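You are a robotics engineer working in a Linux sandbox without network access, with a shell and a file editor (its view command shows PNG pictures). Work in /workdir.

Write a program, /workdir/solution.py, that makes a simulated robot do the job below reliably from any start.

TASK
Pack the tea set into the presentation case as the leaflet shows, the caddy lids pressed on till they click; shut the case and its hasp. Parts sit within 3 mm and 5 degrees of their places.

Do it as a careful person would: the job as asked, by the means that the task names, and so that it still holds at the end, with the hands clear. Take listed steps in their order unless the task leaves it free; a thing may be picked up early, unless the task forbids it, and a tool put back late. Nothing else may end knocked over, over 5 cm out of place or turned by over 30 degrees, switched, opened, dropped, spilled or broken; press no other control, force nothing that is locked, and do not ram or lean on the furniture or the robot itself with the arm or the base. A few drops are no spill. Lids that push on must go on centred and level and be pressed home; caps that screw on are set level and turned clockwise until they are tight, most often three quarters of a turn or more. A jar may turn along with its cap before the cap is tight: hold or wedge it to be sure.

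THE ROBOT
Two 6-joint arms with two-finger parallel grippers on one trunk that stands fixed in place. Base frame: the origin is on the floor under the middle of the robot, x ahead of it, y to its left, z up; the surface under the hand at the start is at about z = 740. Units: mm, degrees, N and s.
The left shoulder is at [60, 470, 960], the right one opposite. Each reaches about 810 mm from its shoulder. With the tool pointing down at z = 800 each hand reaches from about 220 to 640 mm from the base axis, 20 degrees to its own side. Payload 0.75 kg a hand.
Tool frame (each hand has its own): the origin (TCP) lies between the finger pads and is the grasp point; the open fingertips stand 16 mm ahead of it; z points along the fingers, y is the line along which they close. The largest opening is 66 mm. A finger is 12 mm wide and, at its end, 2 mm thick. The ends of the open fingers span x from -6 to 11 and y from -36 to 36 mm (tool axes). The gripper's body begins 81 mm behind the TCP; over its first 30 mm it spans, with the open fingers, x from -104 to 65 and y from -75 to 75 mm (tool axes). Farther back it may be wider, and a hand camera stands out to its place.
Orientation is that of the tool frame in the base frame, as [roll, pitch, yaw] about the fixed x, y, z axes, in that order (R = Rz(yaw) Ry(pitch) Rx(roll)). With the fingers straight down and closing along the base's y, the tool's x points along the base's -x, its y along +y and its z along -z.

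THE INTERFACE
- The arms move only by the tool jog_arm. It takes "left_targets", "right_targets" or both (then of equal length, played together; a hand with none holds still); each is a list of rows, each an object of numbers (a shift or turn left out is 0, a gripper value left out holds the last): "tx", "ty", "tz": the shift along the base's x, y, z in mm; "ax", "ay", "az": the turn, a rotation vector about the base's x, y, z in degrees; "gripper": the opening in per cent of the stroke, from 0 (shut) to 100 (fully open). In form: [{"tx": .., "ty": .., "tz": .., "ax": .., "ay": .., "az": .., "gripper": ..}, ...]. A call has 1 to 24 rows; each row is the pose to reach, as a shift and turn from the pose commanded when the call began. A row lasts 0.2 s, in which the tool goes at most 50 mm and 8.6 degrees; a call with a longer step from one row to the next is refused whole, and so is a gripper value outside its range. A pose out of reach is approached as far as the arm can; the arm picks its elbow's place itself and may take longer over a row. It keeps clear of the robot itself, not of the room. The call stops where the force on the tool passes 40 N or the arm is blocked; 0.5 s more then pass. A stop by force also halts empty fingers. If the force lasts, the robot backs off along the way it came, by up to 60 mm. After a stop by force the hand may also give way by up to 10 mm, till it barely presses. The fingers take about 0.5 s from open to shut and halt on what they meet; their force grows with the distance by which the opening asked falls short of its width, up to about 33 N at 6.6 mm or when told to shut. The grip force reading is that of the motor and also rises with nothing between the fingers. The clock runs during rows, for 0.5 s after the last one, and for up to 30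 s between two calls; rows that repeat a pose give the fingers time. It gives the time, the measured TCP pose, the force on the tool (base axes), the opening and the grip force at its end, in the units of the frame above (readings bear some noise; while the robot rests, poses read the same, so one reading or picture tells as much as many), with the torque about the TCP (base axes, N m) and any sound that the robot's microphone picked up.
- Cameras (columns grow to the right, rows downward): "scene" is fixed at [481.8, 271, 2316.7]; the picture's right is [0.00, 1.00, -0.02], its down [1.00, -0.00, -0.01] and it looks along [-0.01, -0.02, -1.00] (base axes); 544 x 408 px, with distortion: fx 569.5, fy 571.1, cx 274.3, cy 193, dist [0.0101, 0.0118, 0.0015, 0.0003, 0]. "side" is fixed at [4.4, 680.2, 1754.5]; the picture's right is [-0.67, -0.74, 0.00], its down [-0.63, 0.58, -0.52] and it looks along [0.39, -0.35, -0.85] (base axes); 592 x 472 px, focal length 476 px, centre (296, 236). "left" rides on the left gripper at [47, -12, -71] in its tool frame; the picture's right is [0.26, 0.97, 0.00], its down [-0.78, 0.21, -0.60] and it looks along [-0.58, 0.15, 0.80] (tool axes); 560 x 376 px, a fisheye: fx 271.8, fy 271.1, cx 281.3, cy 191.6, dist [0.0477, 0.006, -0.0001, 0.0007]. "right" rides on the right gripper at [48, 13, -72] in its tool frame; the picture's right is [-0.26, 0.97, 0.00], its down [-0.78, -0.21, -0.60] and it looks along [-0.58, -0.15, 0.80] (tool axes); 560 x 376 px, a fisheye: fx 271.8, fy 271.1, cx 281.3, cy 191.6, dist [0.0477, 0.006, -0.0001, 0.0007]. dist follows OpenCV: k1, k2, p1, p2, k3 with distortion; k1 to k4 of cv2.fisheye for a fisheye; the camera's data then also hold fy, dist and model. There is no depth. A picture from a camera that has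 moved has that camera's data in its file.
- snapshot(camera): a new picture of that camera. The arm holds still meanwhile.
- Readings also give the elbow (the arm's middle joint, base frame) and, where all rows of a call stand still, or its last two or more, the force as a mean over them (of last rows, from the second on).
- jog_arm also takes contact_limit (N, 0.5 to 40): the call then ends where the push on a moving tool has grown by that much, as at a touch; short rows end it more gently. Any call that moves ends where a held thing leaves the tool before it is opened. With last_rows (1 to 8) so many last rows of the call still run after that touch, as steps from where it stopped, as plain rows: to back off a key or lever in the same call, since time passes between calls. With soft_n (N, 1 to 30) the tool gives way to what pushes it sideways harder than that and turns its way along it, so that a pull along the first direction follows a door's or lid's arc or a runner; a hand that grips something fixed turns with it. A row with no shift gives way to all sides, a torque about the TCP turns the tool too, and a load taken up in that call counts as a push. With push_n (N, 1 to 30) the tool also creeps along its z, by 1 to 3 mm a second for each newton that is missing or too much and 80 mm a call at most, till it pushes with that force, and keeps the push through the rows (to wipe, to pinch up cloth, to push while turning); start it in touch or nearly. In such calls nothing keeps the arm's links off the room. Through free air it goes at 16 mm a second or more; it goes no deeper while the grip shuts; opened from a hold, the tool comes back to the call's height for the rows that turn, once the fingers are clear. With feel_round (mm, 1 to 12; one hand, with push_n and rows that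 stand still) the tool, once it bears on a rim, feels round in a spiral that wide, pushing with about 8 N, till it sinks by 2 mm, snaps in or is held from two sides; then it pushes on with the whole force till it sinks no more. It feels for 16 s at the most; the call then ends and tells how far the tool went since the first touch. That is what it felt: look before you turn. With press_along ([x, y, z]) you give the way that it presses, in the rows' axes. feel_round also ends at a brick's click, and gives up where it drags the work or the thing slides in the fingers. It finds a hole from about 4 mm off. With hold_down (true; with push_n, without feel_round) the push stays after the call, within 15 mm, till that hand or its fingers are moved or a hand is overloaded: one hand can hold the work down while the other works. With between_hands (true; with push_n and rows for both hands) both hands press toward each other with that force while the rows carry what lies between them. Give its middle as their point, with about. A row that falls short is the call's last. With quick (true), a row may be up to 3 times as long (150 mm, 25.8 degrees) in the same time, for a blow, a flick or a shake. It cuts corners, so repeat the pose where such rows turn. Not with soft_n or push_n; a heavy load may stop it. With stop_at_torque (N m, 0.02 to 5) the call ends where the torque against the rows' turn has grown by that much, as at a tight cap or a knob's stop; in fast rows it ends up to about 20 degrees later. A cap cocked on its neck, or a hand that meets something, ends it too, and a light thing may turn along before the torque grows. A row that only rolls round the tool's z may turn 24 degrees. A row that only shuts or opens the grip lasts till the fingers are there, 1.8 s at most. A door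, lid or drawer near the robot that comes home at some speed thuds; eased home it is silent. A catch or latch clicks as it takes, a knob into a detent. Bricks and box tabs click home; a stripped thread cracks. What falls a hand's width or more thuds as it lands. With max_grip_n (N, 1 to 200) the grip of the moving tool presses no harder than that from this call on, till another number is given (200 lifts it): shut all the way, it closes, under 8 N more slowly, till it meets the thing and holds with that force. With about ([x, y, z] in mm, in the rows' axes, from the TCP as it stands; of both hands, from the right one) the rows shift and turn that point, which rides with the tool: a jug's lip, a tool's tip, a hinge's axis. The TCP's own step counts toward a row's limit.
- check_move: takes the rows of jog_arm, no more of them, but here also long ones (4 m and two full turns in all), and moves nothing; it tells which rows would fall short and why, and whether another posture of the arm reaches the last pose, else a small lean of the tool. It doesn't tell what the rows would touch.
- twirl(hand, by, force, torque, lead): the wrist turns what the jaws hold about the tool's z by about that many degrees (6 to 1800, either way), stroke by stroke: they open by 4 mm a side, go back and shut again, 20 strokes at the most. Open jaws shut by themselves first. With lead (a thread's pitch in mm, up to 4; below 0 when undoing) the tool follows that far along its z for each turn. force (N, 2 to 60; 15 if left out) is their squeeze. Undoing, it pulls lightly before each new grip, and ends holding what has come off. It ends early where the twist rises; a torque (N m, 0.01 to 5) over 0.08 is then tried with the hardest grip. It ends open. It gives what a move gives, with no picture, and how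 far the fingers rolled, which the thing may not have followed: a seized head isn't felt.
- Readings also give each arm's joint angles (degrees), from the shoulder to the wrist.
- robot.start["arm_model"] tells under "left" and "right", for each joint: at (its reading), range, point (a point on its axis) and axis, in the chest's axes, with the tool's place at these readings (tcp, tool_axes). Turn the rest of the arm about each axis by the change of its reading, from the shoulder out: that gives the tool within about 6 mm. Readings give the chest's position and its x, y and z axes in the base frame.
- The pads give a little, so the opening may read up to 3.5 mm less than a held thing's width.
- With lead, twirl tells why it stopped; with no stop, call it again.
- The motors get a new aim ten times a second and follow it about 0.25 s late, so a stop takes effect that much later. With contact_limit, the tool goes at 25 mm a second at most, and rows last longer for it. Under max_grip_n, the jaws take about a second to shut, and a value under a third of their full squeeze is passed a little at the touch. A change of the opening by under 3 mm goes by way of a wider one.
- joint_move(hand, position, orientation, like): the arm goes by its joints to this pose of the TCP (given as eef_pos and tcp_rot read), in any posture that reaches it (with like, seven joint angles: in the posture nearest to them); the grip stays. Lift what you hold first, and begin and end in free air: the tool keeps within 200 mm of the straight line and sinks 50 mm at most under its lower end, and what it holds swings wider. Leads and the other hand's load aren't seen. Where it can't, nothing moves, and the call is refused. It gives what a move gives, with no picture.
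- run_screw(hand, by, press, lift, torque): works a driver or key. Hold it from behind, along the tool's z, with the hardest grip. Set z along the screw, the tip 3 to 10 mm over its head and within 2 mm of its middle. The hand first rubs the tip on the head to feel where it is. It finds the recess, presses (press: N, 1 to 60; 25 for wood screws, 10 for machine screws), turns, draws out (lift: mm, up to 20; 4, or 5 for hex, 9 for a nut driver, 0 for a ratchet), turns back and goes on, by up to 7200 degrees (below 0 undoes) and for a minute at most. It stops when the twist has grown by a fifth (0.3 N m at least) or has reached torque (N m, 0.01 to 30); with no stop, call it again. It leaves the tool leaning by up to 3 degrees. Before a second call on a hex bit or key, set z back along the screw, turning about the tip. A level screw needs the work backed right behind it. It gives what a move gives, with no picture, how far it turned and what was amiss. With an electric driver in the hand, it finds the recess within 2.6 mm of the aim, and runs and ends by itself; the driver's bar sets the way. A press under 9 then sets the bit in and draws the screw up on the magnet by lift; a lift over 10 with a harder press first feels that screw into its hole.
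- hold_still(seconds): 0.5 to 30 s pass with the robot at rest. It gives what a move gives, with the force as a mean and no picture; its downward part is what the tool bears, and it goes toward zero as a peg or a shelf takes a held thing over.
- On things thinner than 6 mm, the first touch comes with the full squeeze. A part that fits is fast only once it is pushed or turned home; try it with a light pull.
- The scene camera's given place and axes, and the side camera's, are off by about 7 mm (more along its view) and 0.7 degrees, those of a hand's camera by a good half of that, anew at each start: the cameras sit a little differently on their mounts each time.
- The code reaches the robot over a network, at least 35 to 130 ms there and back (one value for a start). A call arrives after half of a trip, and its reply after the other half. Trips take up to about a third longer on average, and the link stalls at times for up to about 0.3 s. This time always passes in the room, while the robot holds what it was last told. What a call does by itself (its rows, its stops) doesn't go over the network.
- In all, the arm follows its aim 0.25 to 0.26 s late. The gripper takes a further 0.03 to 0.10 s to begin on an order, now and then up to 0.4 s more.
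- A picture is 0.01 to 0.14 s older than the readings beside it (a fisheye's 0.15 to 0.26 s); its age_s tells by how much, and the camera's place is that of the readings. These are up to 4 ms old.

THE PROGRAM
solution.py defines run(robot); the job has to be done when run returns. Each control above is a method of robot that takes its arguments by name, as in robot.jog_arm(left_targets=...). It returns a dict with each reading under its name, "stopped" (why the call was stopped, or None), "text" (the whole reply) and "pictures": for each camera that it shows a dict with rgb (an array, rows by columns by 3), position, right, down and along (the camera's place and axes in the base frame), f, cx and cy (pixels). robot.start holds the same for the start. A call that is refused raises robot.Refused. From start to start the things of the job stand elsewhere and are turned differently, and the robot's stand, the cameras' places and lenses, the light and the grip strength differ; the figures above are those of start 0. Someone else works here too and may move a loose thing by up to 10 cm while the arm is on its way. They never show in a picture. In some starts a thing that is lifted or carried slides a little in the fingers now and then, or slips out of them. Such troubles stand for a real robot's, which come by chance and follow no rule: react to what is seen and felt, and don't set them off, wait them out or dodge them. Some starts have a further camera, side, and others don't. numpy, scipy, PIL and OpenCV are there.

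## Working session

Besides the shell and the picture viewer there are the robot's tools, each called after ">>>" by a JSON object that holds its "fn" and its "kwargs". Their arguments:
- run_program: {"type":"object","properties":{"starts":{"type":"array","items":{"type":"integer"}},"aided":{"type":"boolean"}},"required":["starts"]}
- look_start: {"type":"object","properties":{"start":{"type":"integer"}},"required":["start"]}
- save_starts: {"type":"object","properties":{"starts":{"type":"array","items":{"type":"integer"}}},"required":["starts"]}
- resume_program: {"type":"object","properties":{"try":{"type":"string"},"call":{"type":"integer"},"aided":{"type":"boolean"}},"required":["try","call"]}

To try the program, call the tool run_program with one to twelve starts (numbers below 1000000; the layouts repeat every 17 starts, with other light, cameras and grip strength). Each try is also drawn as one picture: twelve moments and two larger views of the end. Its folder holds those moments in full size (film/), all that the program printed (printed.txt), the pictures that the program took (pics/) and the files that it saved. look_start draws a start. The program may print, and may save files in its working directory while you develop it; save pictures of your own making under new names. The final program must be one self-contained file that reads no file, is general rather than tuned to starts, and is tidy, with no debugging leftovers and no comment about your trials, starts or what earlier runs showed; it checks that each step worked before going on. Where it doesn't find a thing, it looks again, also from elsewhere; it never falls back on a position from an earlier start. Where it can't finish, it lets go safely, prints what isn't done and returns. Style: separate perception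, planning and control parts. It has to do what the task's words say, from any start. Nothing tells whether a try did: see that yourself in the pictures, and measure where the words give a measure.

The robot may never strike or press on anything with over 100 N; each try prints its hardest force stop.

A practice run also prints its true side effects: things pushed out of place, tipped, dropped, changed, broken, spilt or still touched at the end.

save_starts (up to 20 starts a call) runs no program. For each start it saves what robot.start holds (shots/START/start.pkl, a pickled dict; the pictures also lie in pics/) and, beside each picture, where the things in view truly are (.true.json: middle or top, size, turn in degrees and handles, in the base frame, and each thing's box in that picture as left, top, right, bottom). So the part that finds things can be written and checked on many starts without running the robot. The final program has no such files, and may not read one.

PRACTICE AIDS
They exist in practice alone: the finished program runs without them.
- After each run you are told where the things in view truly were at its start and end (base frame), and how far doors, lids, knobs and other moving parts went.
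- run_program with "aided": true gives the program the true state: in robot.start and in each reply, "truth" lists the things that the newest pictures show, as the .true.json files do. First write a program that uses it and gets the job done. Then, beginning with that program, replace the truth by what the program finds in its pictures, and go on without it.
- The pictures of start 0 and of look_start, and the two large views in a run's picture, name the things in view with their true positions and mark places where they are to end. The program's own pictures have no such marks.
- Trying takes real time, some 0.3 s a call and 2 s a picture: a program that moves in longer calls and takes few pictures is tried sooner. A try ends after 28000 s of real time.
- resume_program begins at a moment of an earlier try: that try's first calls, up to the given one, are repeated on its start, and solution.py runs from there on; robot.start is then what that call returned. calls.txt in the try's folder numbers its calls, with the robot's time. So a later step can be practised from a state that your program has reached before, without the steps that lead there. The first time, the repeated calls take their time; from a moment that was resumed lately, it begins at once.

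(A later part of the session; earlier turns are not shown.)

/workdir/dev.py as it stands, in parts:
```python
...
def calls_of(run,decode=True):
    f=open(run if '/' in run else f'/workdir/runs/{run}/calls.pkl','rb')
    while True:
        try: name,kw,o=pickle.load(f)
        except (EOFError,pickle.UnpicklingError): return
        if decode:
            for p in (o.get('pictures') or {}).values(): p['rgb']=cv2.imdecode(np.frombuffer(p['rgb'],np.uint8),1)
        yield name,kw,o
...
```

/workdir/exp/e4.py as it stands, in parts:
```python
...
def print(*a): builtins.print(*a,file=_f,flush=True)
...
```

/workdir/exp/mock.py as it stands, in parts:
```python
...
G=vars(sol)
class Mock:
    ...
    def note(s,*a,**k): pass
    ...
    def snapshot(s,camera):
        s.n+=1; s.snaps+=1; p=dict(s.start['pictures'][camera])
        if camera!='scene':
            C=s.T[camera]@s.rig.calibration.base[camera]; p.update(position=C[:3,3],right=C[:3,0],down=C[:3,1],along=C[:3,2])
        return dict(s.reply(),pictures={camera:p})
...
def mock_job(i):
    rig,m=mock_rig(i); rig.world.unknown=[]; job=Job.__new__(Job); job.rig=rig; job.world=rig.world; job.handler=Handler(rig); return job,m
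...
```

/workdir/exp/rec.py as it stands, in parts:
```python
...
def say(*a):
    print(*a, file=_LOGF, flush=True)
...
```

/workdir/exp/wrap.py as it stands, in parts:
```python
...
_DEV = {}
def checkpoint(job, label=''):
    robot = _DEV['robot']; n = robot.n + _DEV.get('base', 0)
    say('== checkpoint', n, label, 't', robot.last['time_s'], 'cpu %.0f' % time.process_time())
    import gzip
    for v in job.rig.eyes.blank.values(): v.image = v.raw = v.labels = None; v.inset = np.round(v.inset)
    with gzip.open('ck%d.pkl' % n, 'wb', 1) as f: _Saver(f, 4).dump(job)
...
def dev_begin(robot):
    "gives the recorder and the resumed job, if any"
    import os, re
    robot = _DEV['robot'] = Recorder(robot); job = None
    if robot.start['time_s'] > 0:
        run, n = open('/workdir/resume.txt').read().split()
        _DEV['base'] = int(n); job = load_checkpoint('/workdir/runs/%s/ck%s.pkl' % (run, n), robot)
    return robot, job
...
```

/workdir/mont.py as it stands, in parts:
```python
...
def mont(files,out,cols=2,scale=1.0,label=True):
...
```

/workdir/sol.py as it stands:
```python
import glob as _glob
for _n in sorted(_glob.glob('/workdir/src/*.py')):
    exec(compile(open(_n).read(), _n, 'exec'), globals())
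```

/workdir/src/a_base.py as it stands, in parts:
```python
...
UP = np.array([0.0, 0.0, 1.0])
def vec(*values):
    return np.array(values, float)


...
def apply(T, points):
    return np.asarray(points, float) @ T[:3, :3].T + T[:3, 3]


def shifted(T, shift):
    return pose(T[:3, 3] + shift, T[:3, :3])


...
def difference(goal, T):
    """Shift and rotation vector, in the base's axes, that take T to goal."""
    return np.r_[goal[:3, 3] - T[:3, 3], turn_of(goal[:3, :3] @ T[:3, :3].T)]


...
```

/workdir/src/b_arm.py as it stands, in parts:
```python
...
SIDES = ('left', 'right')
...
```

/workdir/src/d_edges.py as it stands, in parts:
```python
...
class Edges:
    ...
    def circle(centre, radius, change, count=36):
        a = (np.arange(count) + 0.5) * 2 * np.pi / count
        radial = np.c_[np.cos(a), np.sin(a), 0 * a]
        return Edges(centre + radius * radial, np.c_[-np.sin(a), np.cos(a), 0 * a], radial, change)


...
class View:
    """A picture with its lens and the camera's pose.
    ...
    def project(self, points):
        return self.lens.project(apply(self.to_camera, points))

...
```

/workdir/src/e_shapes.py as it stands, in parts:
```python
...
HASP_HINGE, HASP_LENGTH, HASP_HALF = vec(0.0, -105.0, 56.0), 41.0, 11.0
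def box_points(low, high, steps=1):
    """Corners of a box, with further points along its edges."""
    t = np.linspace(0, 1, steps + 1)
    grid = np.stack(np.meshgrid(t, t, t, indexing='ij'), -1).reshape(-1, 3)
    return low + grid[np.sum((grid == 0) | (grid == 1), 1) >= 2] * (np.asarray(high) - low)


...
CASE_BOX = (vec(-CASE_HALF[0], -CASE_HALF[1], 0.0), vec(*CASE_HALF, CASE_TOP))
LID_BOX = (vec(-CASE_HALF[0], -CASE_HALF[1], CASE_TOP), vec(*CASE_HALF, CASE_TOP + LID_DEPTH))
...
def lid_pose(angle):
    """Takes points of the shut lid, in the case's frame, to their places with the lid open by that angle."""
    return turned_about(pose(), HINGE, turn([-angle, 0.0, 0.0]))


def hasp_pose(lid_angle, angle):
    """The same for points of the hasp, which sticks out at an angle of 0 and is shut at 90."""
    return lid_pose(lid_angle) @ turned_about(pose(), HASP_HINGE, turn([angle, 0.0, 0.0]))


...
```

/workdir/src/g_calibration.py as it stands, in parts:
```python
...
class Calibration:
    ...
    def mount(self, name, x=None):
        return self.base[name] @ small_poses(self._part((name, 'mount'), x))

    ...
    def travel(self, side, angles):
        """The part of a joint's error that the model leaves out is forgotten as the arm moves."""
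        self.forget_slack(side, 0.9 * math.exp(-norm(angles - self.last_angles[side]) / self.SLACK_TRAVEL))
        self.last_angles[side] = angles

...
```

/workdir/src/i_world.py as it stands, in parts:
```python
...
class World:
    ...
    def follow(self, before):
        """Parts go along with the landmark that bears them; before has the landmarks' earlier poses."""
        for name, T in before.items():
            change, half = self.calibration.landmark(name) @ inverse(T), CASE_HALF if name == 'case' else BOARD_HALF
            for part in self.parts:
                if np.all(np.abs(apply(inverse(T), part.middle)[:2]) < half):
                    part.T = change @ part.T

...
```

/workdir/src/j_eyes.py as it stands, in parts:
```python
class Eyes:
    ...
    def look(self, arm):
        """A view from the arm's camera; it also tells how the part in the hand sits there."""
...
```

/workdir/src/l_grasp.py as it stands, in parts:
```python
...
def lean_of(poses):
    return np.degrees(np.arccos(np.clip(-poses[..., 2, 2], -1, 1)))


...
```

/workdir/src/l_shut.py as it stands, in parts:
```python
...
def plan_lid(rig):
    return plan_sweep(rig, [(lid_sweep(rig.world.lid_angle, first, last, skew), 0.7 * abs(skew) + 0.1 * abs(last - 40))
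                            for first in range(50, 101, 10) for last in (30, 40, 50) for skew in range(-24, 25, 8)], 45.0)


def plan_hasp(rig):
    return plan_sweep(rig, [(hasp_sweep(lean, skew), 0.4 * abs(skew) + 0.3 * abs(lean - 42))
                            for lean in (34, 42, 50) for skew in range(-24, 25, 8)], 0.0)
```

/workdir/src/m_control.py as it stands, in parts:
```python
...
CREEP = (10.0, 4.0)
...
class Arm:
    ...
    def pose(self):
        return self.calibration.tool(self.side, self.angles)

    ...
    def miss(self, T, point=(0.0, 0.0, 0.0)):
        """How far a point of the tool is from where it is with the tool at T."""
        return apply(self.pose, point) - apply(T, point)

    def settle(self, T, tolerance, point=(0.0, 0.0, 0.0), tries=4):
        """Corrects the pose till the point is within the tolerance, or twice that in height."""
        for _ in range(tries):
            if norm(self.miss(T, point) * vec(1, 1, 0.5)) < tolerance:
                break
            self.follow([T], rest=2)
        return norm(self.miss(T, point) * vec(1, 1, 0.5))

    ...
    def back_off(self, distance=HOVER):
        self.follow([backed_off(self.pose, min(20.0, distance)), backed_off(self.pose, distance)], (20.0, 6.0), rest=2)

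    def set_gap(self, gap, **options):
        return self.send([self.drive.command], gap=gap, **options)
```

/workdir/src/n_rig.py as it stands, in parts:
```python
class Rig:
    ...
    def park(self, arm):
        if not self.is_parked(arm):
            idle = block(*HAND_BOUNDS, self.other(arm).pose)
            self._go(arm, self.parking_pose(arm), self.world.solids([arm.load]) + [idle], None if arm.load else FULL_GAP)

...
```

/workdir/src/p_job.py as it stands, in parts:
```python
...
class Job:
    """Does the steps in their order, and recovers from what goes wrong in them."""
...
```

```bash
cd /workdir && cat > src/o_shut.py <<'EOF'


class Closer:
    """Shuts the lid and its hasp."""

    def __init__(self, rig):
        self.rig, self.world = rig, rig.world

    def lower_lid(self):
        world = self.world
        arm, sweep = plan_lid(self.rig)
        say(' lid', arm.side, 'lean %.0f %.0f' % tuple(lean_of(sweep[[0, -1]])))  #DEV
        self.rig.travel(arm, world.case @ sweep[0] @ pose(-35.0 * UP), 45.0)
        view = self.rig.eyes.look(arm)
        dev_note('hasp', view, world)  #DEV
        arm.settle(world.case @ sweep[0] @ pose(-35.0 * UP), 2.0)
        arm.follow([world.case @ sweep[0]], CREEP, rest=2)
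        arm.settle(world.case @ sweep[0], 1.5, tries=2)
        dev_note('hasp', self.rig.eyes.look(arm), world)  #DEV
        arm.set_gap(0.0, max_grip_n=10.0)
        say('   pinched', arm.gap, arm.miss(world.case @ sweep[0]))  #DEV
        for piece in np.array_split(sweep[1:], 6):
            arm.follow(world.case @ piece, free=False)
            say('   led', arm.gap, difference(arm.pose, world.case @ piece[-1]), arm.force)  #DEV
            dev_snap(self.rig, arm)  #DEV
        arm.set_gap(36.0)
        world.lid_angle = 0.0
        dev_snap(self.rig, arm)  #DEV
        arm.back_off()
        dev_snap(self.rig, arm)  #DEV

    def push_hasp(self):
        world = self.world
        arm, sweep = plan_hasp(self.rig)
        say(' hasp', arm.side, 'lean %.0f' % lean_of(sweep[0]))  #DEV
        self.rig.travel(arm, world.case @ sweep[0] @ pose(-35.0 * UP), 0.0)
        dev_snap(self.rig, arm)  #DEV
        for piece in np.array_split(sweep, 4):
            reply = arm.follow(world.case @ piece, CREEP, free=False)
            say('   pushed', difference(arm.pose, world.case @ piece[-1]), arm.force, reply['text'][-200:])  #DEV
            dev_snap(self.rig, arm)  #DEV
        for depth in (2.0, 4.0, 7.0):
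            if 'click' in reply['text']:
                break
            reply = arm.follow([world.case @ shifted(sweep[-1], vec(0, depth, 0))], CREEP, free=False)
            say('   pushed', depth, difference(arm.pose, world.case @ sweep[-1]), arm.force, reply['text'][-200:])  #DEV
            dev_snap(self.rig, arm)  #DEV
        arm.back_off()
        dev_snap(self.rig, arm)  #DEV
EOF
cat >> exp/wrap.py <<'EOF'
def dev_note(kind, view, world):
    robot = _DEV['robot']
    say('   %s #%d' % (kind, robot.n), {k[0]: '%d/%d' % tuple(v) for k, v in getattr(view, 'support', {}).items()}, getattr(view, 'astray', '') or '')
    robot.note('lidview', what=kind, cam=view.T, case=world.case, lid=world.lid_angle, hidden=np.packbits(view.hidden))
def dev_snap(rig, arm):
    side = arm.side
    picture = rig.robot.snapshot(camera=side)['pictures'][side]
    dev_note('snap', View(picture, arm.pose @ rig.calibration.mount(side)), rig.world)
    if 'side' in _DEV.get('cams', ()): rig.robot.snapshot(camera='side')
EOF
cat > exp/e12.py <<'EOF'

def run(robot):
    robot, job = dev_begin(robot)
    job = job or Job(robot)
    try:
        robot.snapshot(camera='side'); _DEV['cams'] = ['side']
    except Exception as e:
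        say('no side', e)
    closer = Closer(job.rig)
    try:
        closer.lower_lid()
        checkpoint(job, 'lid')
        closer.push_hasp()
        job.rig.park(job.rig.arms[0]); job.rig.park(job.rig.arms[1])
        robot.snapshot(camera='scene')
    except Trouble as e:
        print('FAILED', e)
    checkpoint(job, 'end')
EOF
for s in 0 6 7 8; do tail -2 runs/017_start$s/log.txt; ls runs/017_start$s | grep ck | tr '\n' ' '; ls runs/017_start$s/pics | head -4 | tr '\n' ' '; echo; done; tail -3 runs/017_start8/calls.txt
```

```text
   case [464.  142.9] -88.36635022070135 slip [0.4 1.9 0.  0.  0.  1.1]
== checkpoint 124 end t 324.1 cpu 62
ck0.pkl ck109.pkl ck124.pkl ck58.pkl ck74.pkl ck89.pkl 000_left.json 000_left.png 000_right.json 000_right.png 
   case [472.1 122.4] -88.3572038562 slip [-2.6  0.5  0.   0.   0.  -0. ]
== checkpoint 43 end t 105.8 cpu 33
ck0.pkl ck28.pkl ck43.pkl 000_left.json 000_left.png 000_right.json 000_right.png 
   case [477.4  21.6] -88.76849322850173 slip [ 0.9 -0.4  0.   0.   0.   0.6]
== checkpoint 82 end t 195.8 cpu 53
ck0.pkl ck37.pkl ck51.pkl ck65.pkl ck82.pkl 000_left.json 000_left.png 000_right.json 000_right.png 
   case [477.    6.1] -91.54928330457692 slip [-0.6 -2.4  0.   0.   0.  -1.2]
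== checkpoint 71 end t 177.2 cpu 59
ck0.pkl ck42.pkl ck55.pkl ck71.pkl 000_left.json 000_left.png 000_right.json 000_right.png 
69 172.8 s jog_arm
70 177.2 s jog_arm
71 177.2 s snapshot
```

```bash
cd /workdir && echo "017_start6 43" > resume.txt && ./build exp/rec.py exp/wrap.py exp/e12.py && cat > exp/t1.py <<'EOF'
import sys; sys.argv+=['v']
from mock import *
G['dev_note']=G['dev_snap']=lambda *a,**k:None
job,m=mock_job(13); c=Closer(job.rig); c.lower_lid(); c.push_hasp(); print(m.n)
EOF
./py exp/t1.py 2>&1 | tail -30
```

```text
3124 solution.py
 lid left lean 60 40
   pinched 48.6 [-0.  0.  0.]
   led 48.6 [-0.  0.  0.  0.  0.  0.] [0. 0. 0.]
   led 48.6 [-0.  0.  0.  0. -0.  0.] [0. 0. 0.]
   led 48.6 [ 0.  0.  0. -0. -0.  0.] [0. 0. 0.]
   led 48.6 [ 0. -0.  0. -0. -0.  0.] [0. 0. 0.]
   led 48.6 [ 0. -0.  0. -0. -0.  0.] [0. 0. 0.]
   led 48.6 [ 0. -0.  0. -0. -0.  0.] [0. 0. 0.]
 hasp left lean 42
   pushed [ 0. -0.  0. -0. -0. -0.] [0. 0. 0.] 
   pushed [ 0. -0.  0. -0. -0. -0.] [0. 0. 0.] 
   pushed [ 0. -0.  0. -0. -0. -0.] [0. 0. 0.] 
   pushed [ 0. -0.  0. -0. -0. -0.] [0. 0. 0.] 
   pushed 2.0 [ 2.  0.  0. -0. -0. -0.] [0. 0. 0.] 
   pushed 4.0 [ 4.    0.01  0.   -0.   -0.   -0.  ] [0. 0. 0.] 
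   pushed 7.0 [ 7.    0.02  0.   -0.   -0.   -0.  ] [0. 0. 0.] 
22
```

>>> {"fn": "resume_program", "kwargs": {"try": "017_start6", "call": 43, "aided": true}}

```text
start 6: the program ran to its end; ended at 157 s after 61 calls; force stops 0; side effects: none; picture: runs/019_start6/film.png
truly, at the start (base frame, mm): presentation case middle [566.0, 143.0, 762.0], turned 175.0 degrees; teapot middle [445.0, 588.0, 773.0], turned -163.0 degrees; infuser middle [428.0, 456.0, 764.0], turned -47.0 degrees; teapot lid middle [516.0, 371.0, 760.0], turned 2.0 degrees; pitcher middle [616.0, 382.0, 773.0], turned 14.0 degrees; tea sieve middle [351.0, 479.0, 757.0], turned -91.0 degrees; red caddy middle [447.0, 386.0, 777.0], turned 16.0 degrees; green caddy middle [617.0, 454.0, 777.0], turned -100.0 degrees; bamboo saucer middle [369.0, -102.0, 755.0], turned -6.0 degrees; flowered cup middle [487.0, -137.0, 765.0], turned 10.0 degrees; bamboo saucer middle [360.0, -188.0, 755.0], turned 152.0 degrees; flowered cup middle [374.0, -283.0, 765.0], turned -149.0 degrees; bamboo saucer middle [592.0, -314.0, 755.0], turned 75.0 degrees; flowered cup middle [603.0, -112.0, 765.0], turned 145.0 degrees; bamboo saucer middle [546.0, -230.0, 755.0], turned 107.0 degrees; flowered cup middle [722.0, -200.0, 757.0], turned 136.0 degrees
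truly, at the end (base frame, mm): presentation case middle [473.0, 118.0, 762.0], turned -90.0 degrees; teapot middle [445.0, 588.0, 773.0], turned -163.0 degrees; infuser middle [428.0, 456.0, 764.0], turned -47.0 degrees; teapot lid middle [516.0, 371.0, 760.0], turned 2.0 degrees; pitcher middle [616.0, 382.0, 773.0], turned 14.0 degrees; tea sieve middle [351.0, 479.0, 757.0], turned -91.0 degrees; red caddy middle [447.0, 386.0, 777.0], turned 16.0 degrees; green caddy middle [617.0, 454.0, 777.0], turned -100.0 degrees; bamboo saucer middle [370.0, -104.0, 755.0], turned -6.0 degrees; flowered cup middle [488.0, -139.0, 765.0], turned 10.0 degrees; bamboo saucer middle [361.0, -190.0, 755.0], turned 152.0 degrees; flowered cup middle [375.0, -285.0, 765.0], turned -149.0 degrees; bamboo saucer middle [593.0, -316.0, 755.0], turned 75.0 degrees; flowered cup middle [604.0, -114.0, 765.0], turned 145.0 degrees; bamboo saucer middle [547.0, -232.0, 755.0], turned 107.0 degrees; flowered cup middle [722.0, -200.0, 757.0], turned 136.0 degrees
```

```bash
cd /workdir && cut -c1-330 runs/019_start6/log.txt; ls runs/019_start6/pics | grep png | tr '\n' ' '; cat runs/019_start6/printed.txt | tail; cat mont.py
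```

```text
 lid left lean 50 40
   hasp #3 {} 
   hasp #6 {} 
   pinched 25.7 [ 1.1 -2.8  0.6]
   led 25.7 [-2.5 -2.4  1.5 -0.3 -0.1 -0.5] [ 11.3 -12.6  -0.3]
   snap #9 {} 
   led 25.8 [-1.2 -2.  -0.2 -0.2 -0.2 -0.5] [  8.6 -11.7  -1. ]
   snap #12 {} 
   led 25.7 [ 1.2 -0.7  0.4 -0.4  0.1  0.1] [ 1.4 -1.7  1.5]
   snap #15 {} 
   led 25.8 [ 2.6  0.9  0.6 -0.7  0.   0.6] [ 2.3 -2.1  2. ]
   snap #18 {} 
   led 25.8 [ 3.4  1.2  1.5 -0.7 -0.5  0.4] [ 3.  -2.2  2.4]
   snap #21 {} 
   call 23 jog_arm {'heard': 'thud'}
   led 25.7 [ 3.6  1.6  2.7  0.2 -0.3 -0.2] [0.3 3.2 6.8]
   snap #24 {} 
   snap #27 {} 
   snap #30 {} 
== checkpoint 74 lid t 133.5 cpu 5
 hasp left lean 42
   snap #33 {} 
   pushed [ 0.6  1.3 -0.1  0.1 -0.2 -0. ] [ 0.9 -1.8  3.7] 6]
right_elbow: [69.0, -465.8, 1264.3]
left joints allow a turn about the tool's z of: [140.0, -50.0]
chest position: [-0.0, 0.1, 960.0]
chest axes: [[1.0, 0.0, 0.0], [0.0, 1.0, 0.0], [0.0, 0.0, 1.0]]
   snap #36 {} 
   pushed [-1.4  1.4 -0.   0.   0.2 -0.1] [-3.9  5.8  4.2] 6]
right_elbow: [69.0, -465.8, 1264.3]
left joints allow a turn about the tool's z of: [140.0, -40.0]
chest position: [-0.0, 0.1, 960.0]
chest axes: [[1.0, 0.0, 0.0], [0.0, 1.0, 0.0], [0.0, 0.0, 1.0]]
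   snap #39 {} 
   pushed [-1.   1.1 -0.1  0.5  0.1 -0.2] [-3.3  5.3  4.6] 6]
right_elbow: [69.0, -465.8, 1264.3]
left joints allow a turn about the tool's z of: [160.0, -40.0]
chest position: [-0.0, 0.1, 960.0]
chest axes: [[1.0, 0.0, 0.0], [0.0, 1.0, 0.0], [0.0, 0.0, 1.0]]
   snap #42 {} 
   call 44 jog_arm {'heard': 'thud'}
   pushed [-3.6 -0.3 -1.3  0.4  0.2 -0.3] [-4.3  4.8  3.3] ow: [69.0, -465.8, 1264.3]
left joints allow a turn about the tool's z of: [300.0, -40.0]
chest position: [-0.0, 0.1, 960.0]
chest axes: [[1.0, 0.0, 0.0], [0.0, 1.0, 0.0], [0.0, 0.0, 1.0]]
heard: thud
   snap #45 {} 
   pushed 2.0 [-3.2 -1.6 -1.4  0.2  0.2 -0.6] [-4.   2.9 -0.2] t_elbow: [69.0, -465.8, 1264.3]
left joints allow a turn about the tool's z of: [300.0, -40.0]
chest position: [-0.1, 0.1, 960.0]
chest axes: [[1.0, 0.0, 0.0001], [0.0, 1.0, 0.0], [-0.0001, 0.0, 1.0]]
   snap #48 {} 
   pushed 4.0 [-2.1 -3.2 -0.7  0.4  0.2 -1.1] [-6.3  6.   3.3] t_elbow: [69.0, -465.8, 1264.3]
left joints allow a turn about the tool's z of: [300.0, -40.0]
chest position: [-0.1, 0.1, 960.0]
chest axes: [[1.0, 0.0, 0.0001], [0.0, 1.0, 0.0], [-0.0001, 0.0, 1.0]]
   snap #51 {} 
   pushed 7.0 [-0.  -3.  -1.5  0.2  0.2 -0.9] [-5.3  5.5  4.4] t_elbow: [69.0, -465.8, 1264.3]
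left joints allow a turn about the tool's z of: [300.0, -40.0]
chest position: [-0.1, 0.1, 960.0]
chest axes: [[1.0, 0.0, 0.0001], [0.0, 1.0, 0.0], [-0.0001, 0.0, 1.0]]
   snap #54 {} 
   snap #57 {} 
== checkpoint 104 end t 157.1 cpu 6
057_scene.png 058_side.png 061_left.png 064_left.png 068_left.png 069_side.png 071_left.png 072_side.png 074_left.png 075_side.png 078_left.png 079_side.png 081_left.png 082_side.png 084_left.png 085_side.png 087_left.png 088_side.png 091_left.png 092_side.png 094_left.png 095_side.png 097_left.png 098_side.png 100_left.png 101_side.png 104_left.png 105_side.png 107_left.png 108_side.png 110_left.png 111_side.png 113_left.png 114_side.png 116_left.png 117_side.png 120_left.png 121_side.png 124_scene.png import sys,cv2,numpy as np
def mont(files,out,cols=2,scale=1.0,label=True):
    ims=[]
    for f in files:
        im=cv2.imread(f) if isinstance(f,str) else f
        im=cv2.resize(im,None,fx=scale,fy=scale,interpolation=cv2.INTER_CUBIC if scale>1 else cv2.INTER_AREA)
        if label and isinstance(f,str): cv2.putText(im,f.split('/')[-1][:-4],(4,14),0,0.5,(0,255,255),1)
        ims.append(im)
    h=max(i.shape[0] for i in ims); w=max(i.shape[1] for i in ims)
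    rows=(len(ims)+cols-1)//cols
    M=np.zeros((rows*h,cols*w,3),np.uint8)
    for k,i in enumerate(ims): M[k//cols*h:k//cols*h+i.shape[0],k%cols*w:k%cols*w+i.shape[1]]=i
    cv2.imwrite(out,M)
if __name__=='__main__':
    mont(sys.argv[4:],sys.argv[1],int(sys.argv[2]),float(sys.argv[3]))
```

View /workdir/runs/019_start6/film.png

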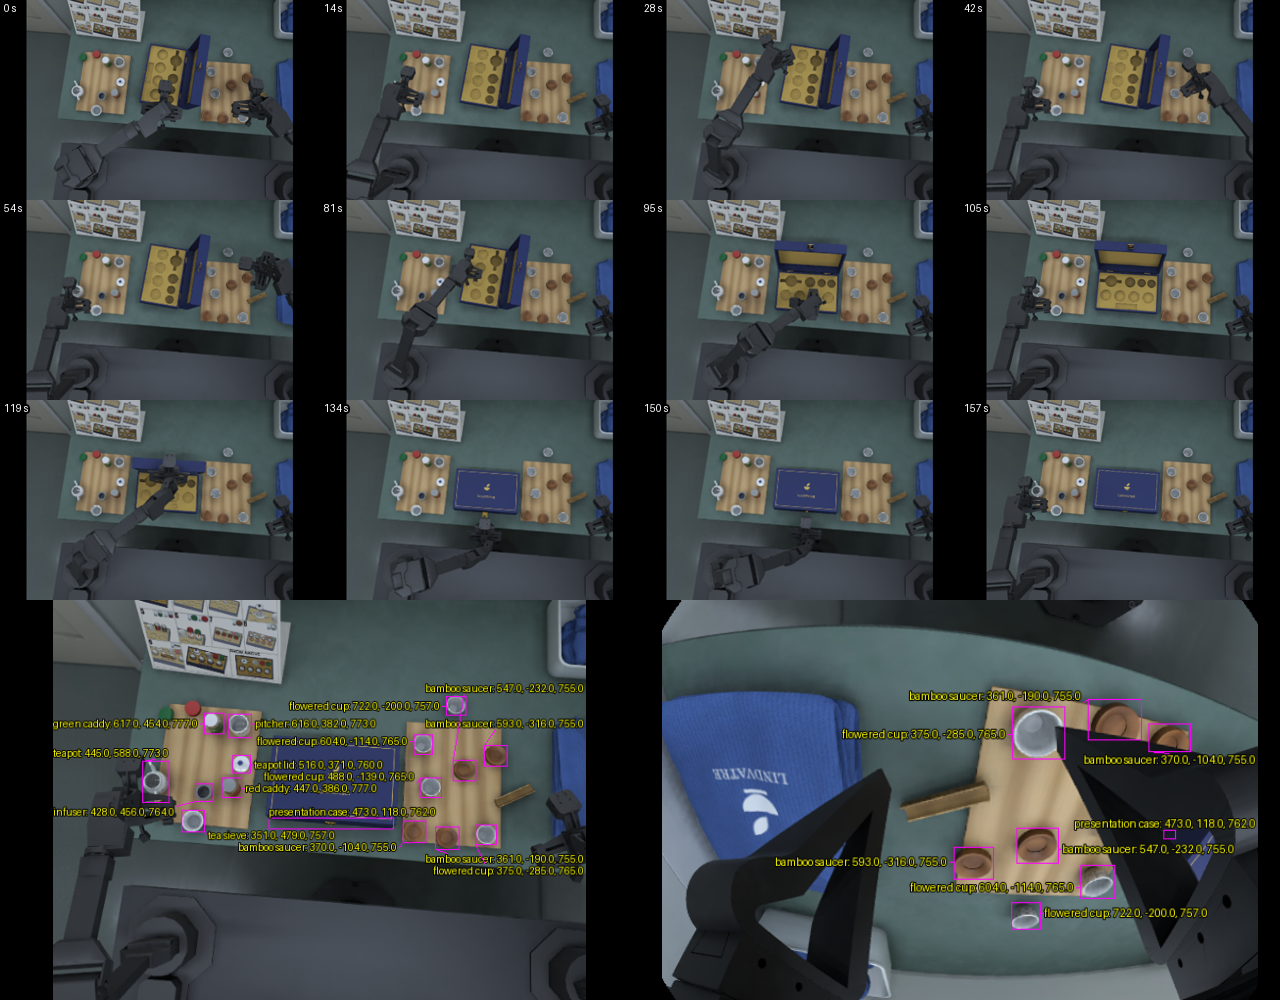

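```bash
cd /workdir && P=runs/019_start6/pics; ./py mont.py v/a.png 4 0.8 $P/{061,064,068,074,081,084,087,091,094,097,100,104,107,110,116,120}_left.png; grep -o "heard.*" runs/019_start6/calls.txt | head; tail -32 runs/019_start6/calls.txt | head -20
```

```text
73 133.6 s snapshot
74 133.7 s snapshot
75 135.2 s jog_arm
76 135.3 s snapshot
77 135.4 s snapshot
78 138.0 s jog_arm
79 138.1 s snapshot
80 138.2 s snapshot
81 140.2 s jog_arm
82 140.3 s snapshot
83 140.4 s snapshot
84 142.4 s jog_arm
85 142.5 s snapshot
86 142.6 s snapshot
87 144.6 s jog_arm
88 144.7 s snapshot
89 144.8 s snapshot
90 145.8 s jog_arm
91 145.9 s snapshot
92 146.0 s snapshot
```

View /workdir/v/a.png

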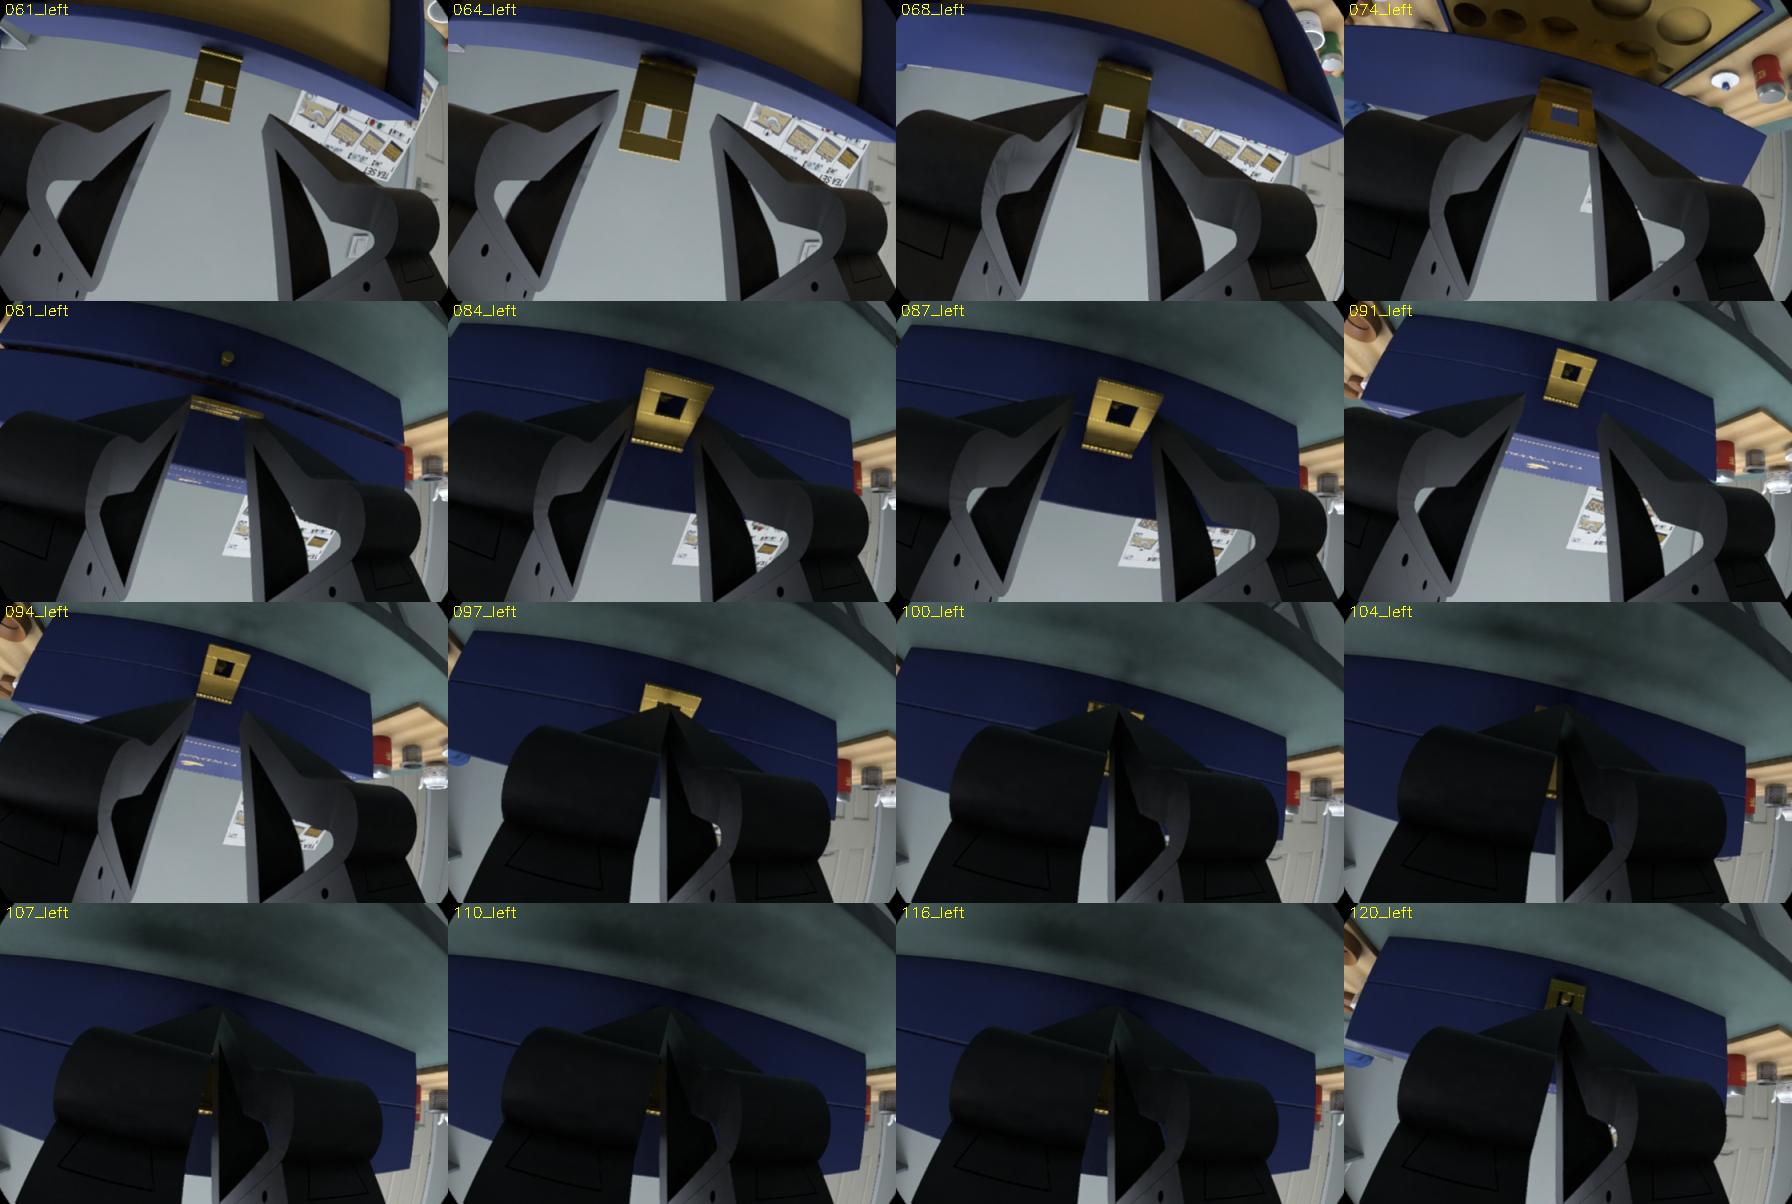

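```bash
cd /workdir && cat > exp/lv.py <<'EOF'
from mk import *
from mont import mont
def lidnotes(run):
    pic=None; out={}
    for name,kw,o in calls_of(run,False):
        if name=='snapshot' and kw['camera'] in SIDES: pic=o['pictures'][kw['camera']]
        if name=='note' and kw['kind']=='lidview':
            p=dict(pic,rgb=cv2.imdecode(np.frombuffer(pic['rgb'],np.uint8),1)); v=View(p,kw['cam']); out[kw['n']]=(v,kw)
    return out
def boxlines(T,box):
    P=box_points(*box,40); return apply(T,P)
def hasp_lines(half=13,L=41):
    a=HASP_HINGE; pts=[a+vec(-half,0,0),a+vec(-half,-L,0),a+vec(half,-L,0),a+vec(half,0,0),a+vec(-half,0,0)]
    return np.vstack([np.linspace(p,q,14) for p,q in zip(pts,pts[1:])])
def show(v,sets,s=2):
    im=cv2.resize(np.clip((v.raw[...,::-1]/255.)**.7*255,0,255).astype(np.uint8),None,fx=s,fy=s,interpolation=cv2.INTER_CUBIC)
    for P,c in sets:
        for u in (v.project(P)+.5)*s-.5:
            if abs(u).max()<3000: cv2.circle(im,(int(u[0]*4),int(u[1]*4)),4,c,-1,cv2.LINE_AA,2)
    return im
if __name__=='__main__':
    N=lidnotes(sys.argv[1]); ims=[]
    for a in sys.argv[2:]:
        n,lid,h=a.split(':'); v,k=N[int(n)]; C=k['case']
        ims.append(show(v,[(boxlines(C,CASE_BOX),(0,255,0)),(boxlines(C@lid_pose(float(lid)),LID_BOX),(0,0,255)),(apply(C@hasp_pose(float(lid),float(h)),hasp_lines()),(255,255,0))],1.5))
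    mont(ims,'v/a.png',2,1)
EOF
./py exp/lv.py 019_start6 3:100:0 6:100:0 21:2:-30 24:0:45 30:0:45 57:0:90
```

```text
(no output)
```

View /workdir/v/a.png

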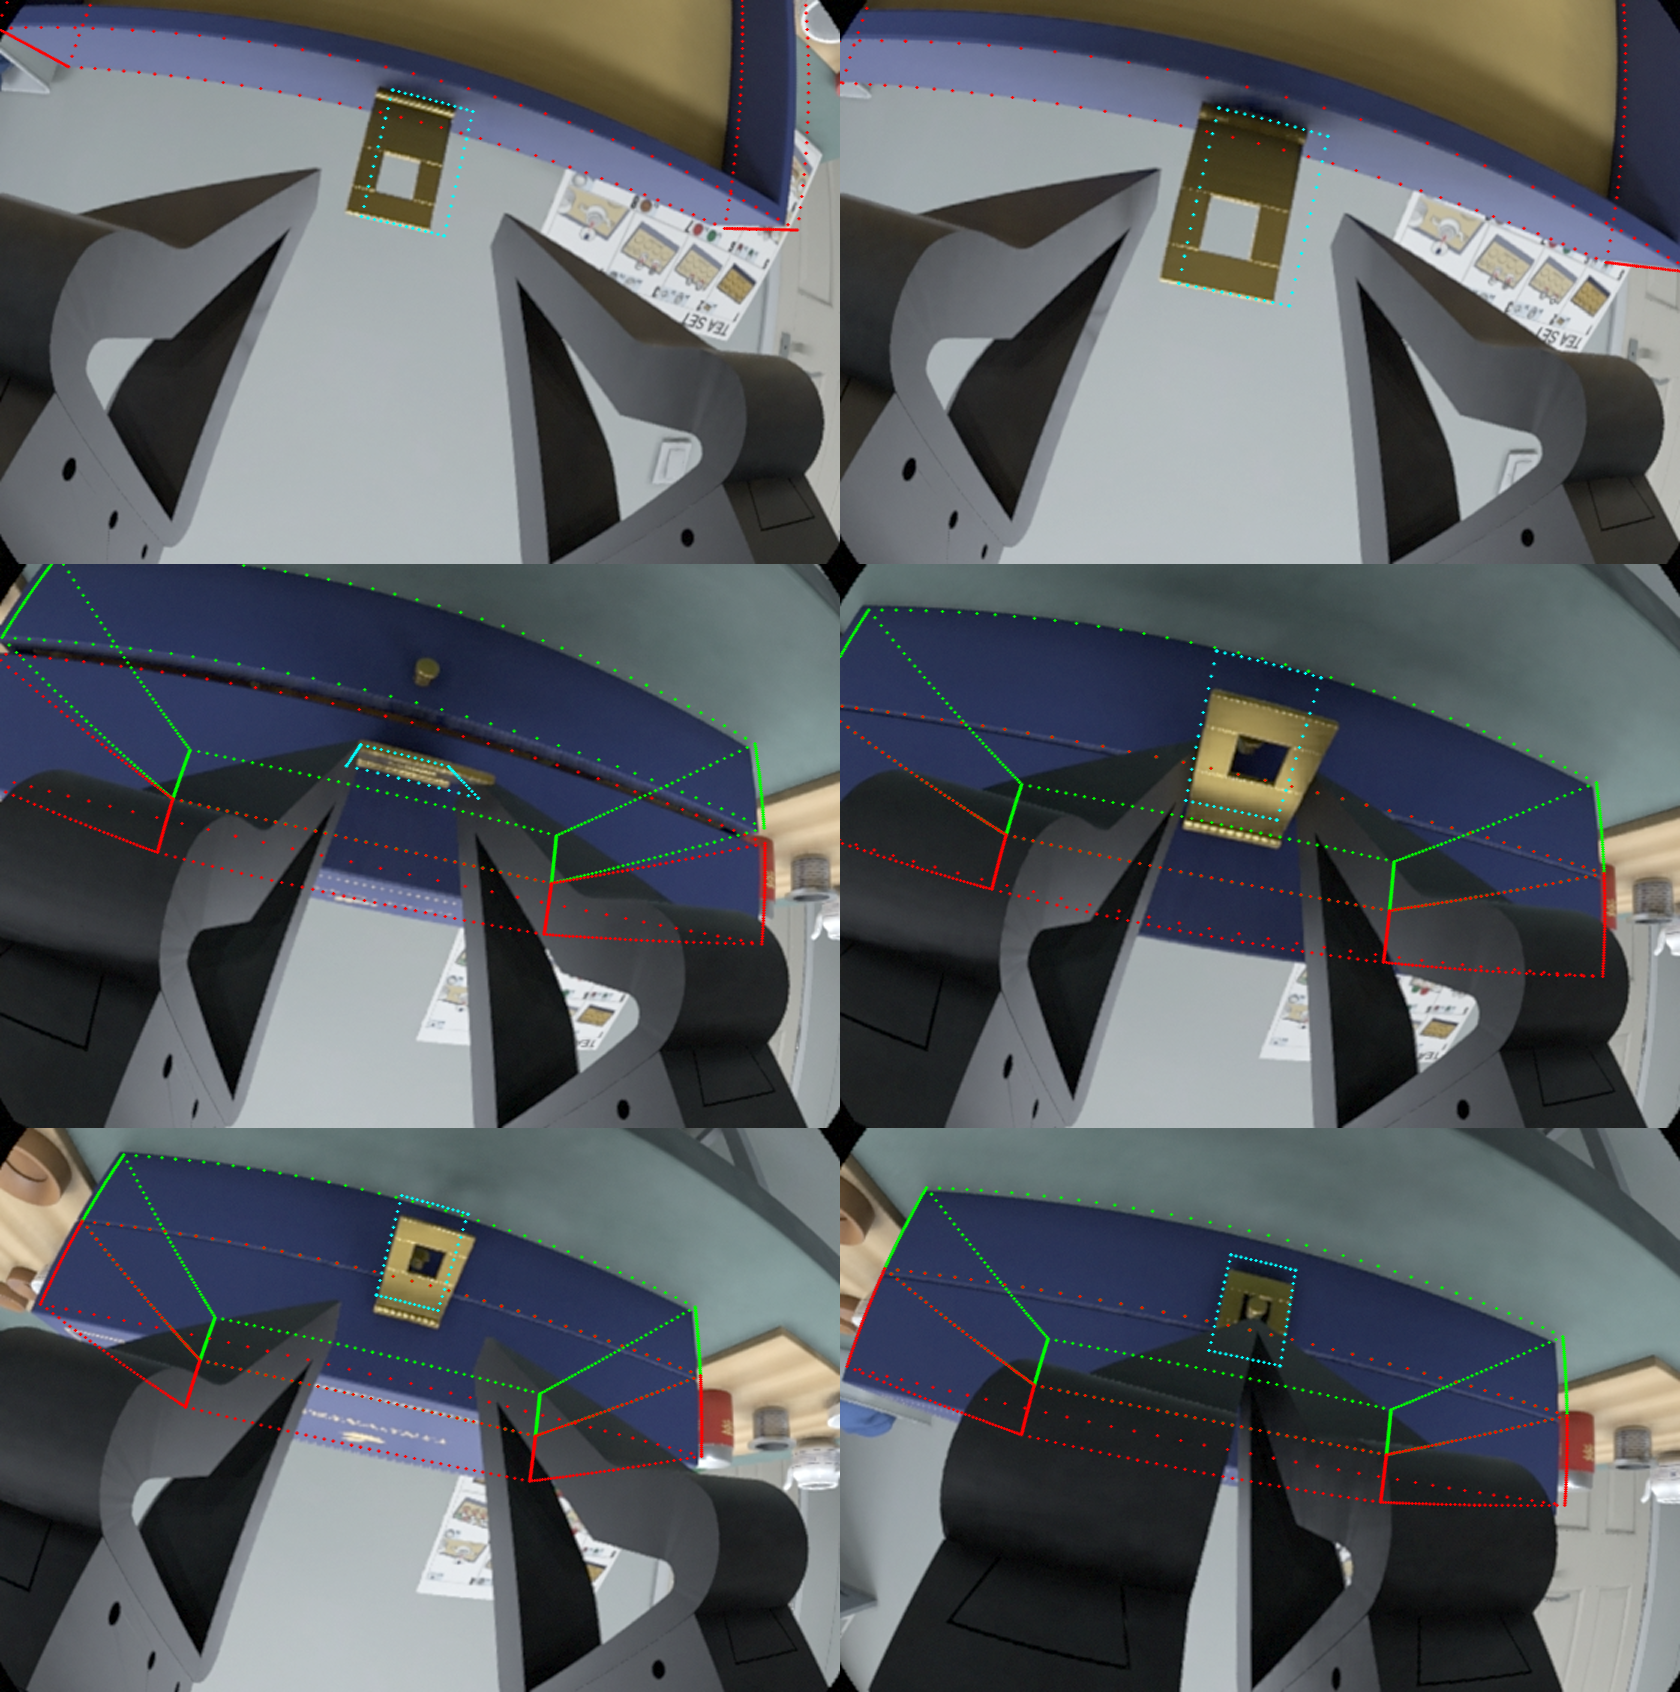

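```bash
cd /workdir && cat > exp/t2.py <<'EOF'
from mk import *
C=list(calls_of(sys.argv[1],False))
for name,kw,o in C[::-1]:
    if o.get('truth'):
        print(name,[t for t in o['truth'] if 'case' in str(t.get('name'))], [t['name'] for t in o['truth']]); break
for name,kw,o in C:
    if 'heard' in o: print(o['text'][-300:]); break
print(C[-1][2].keys())
EOF
./py exp/t2.py 019_start6; ls runs/019_start6 runs/019_start6/film; cat runs/019_start6/pics/124_scene.true.json 2>/dev/null | head -30
```

```text
snapshot [{'name': 'presentation case', 'centre': [473.0, 118.0, 762.0], 'size': [326.0, 213.0, 45.0], 'yaw': -90.0, 'tilt': 0, 'foot_top_z': [740.0, 785.0]}] ['presentation case', 'teapot', 'infuser', 'teapot lid', 'pitcher', 'tea sieve', 'red caddy', 'green caddy', 'bamboo saucer', 'flowered cup', 'bamboo saucer', 'flowered cup', 'bamboo saucer', 'flowered cup', 'bamboo saucer', 'flowered cup']
6.0
right_finger_force: 0.2
right_joint angles: [23.0, -9.5, 0.0, 120.8, -2.7, 67.8, -0.6]
right_elbow: [66.9, -467.5, 1267.5]
left joints allow a turn about the tool's z of: [150.0, -50.0]
chest position: [-0.0, 0.1, 960.0]
chest axes: [[1.0, 0.0, 0.0], [0.0, 1.0, 0.0], [0.0, 0.0, 1.0]]
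heard: thud
dict_keys(['stopped', 'text', 'taken', 'truth', 'pictures'])
runs/019_start6:
calls.pkl
calls.txt
ck104.pkl
ck74.pkl
film
film.png
log.txt
pics
printed.txt
solution.py

runs/019_start6/film:
00_0s.png
01_14s.png
02_28s.png
03_42s.png
04_54s.png
05_81s.png
06_95s.png
07_105s.png
08_119s.png
09_134s.png
10_150s.png
11_157s.png
```

```bash
cd /workdir && cat > exp/t3.py <<'EOF'
from lv import *
N=lidnotes('019_start6'); ims=[]
G=vars(sys.modules['sol'])
HASP_HINGE[:]=[0,-105.5,61]
for n,lid,h in ((3,100,0),(6,100,0),(24,0,32),(30,0,32),(33,0,32),(57,0,90)):
    v,k=N[n]; C=k['case']; T=C@hasp_pose(lid,h); P=apply(T,hasp_lines(13,41))
    im=show(v,[(P,(255,255,0)),(apply(C,[(0,-109,34.7),(0,-103,34.7)]),(0,0,255))],4); u=(v.project(P).mean(0)*4).astype(int)
    im=np.pad(im,((300,300),(300,300),(0,0))); ims.append(im[u[1]+50:u[1]+550,u[0]+50:u[0]+550])
mont(ims,'v/a.png',3,1)
EOF
./py exp/t3.py
```

```text
(no output)
```

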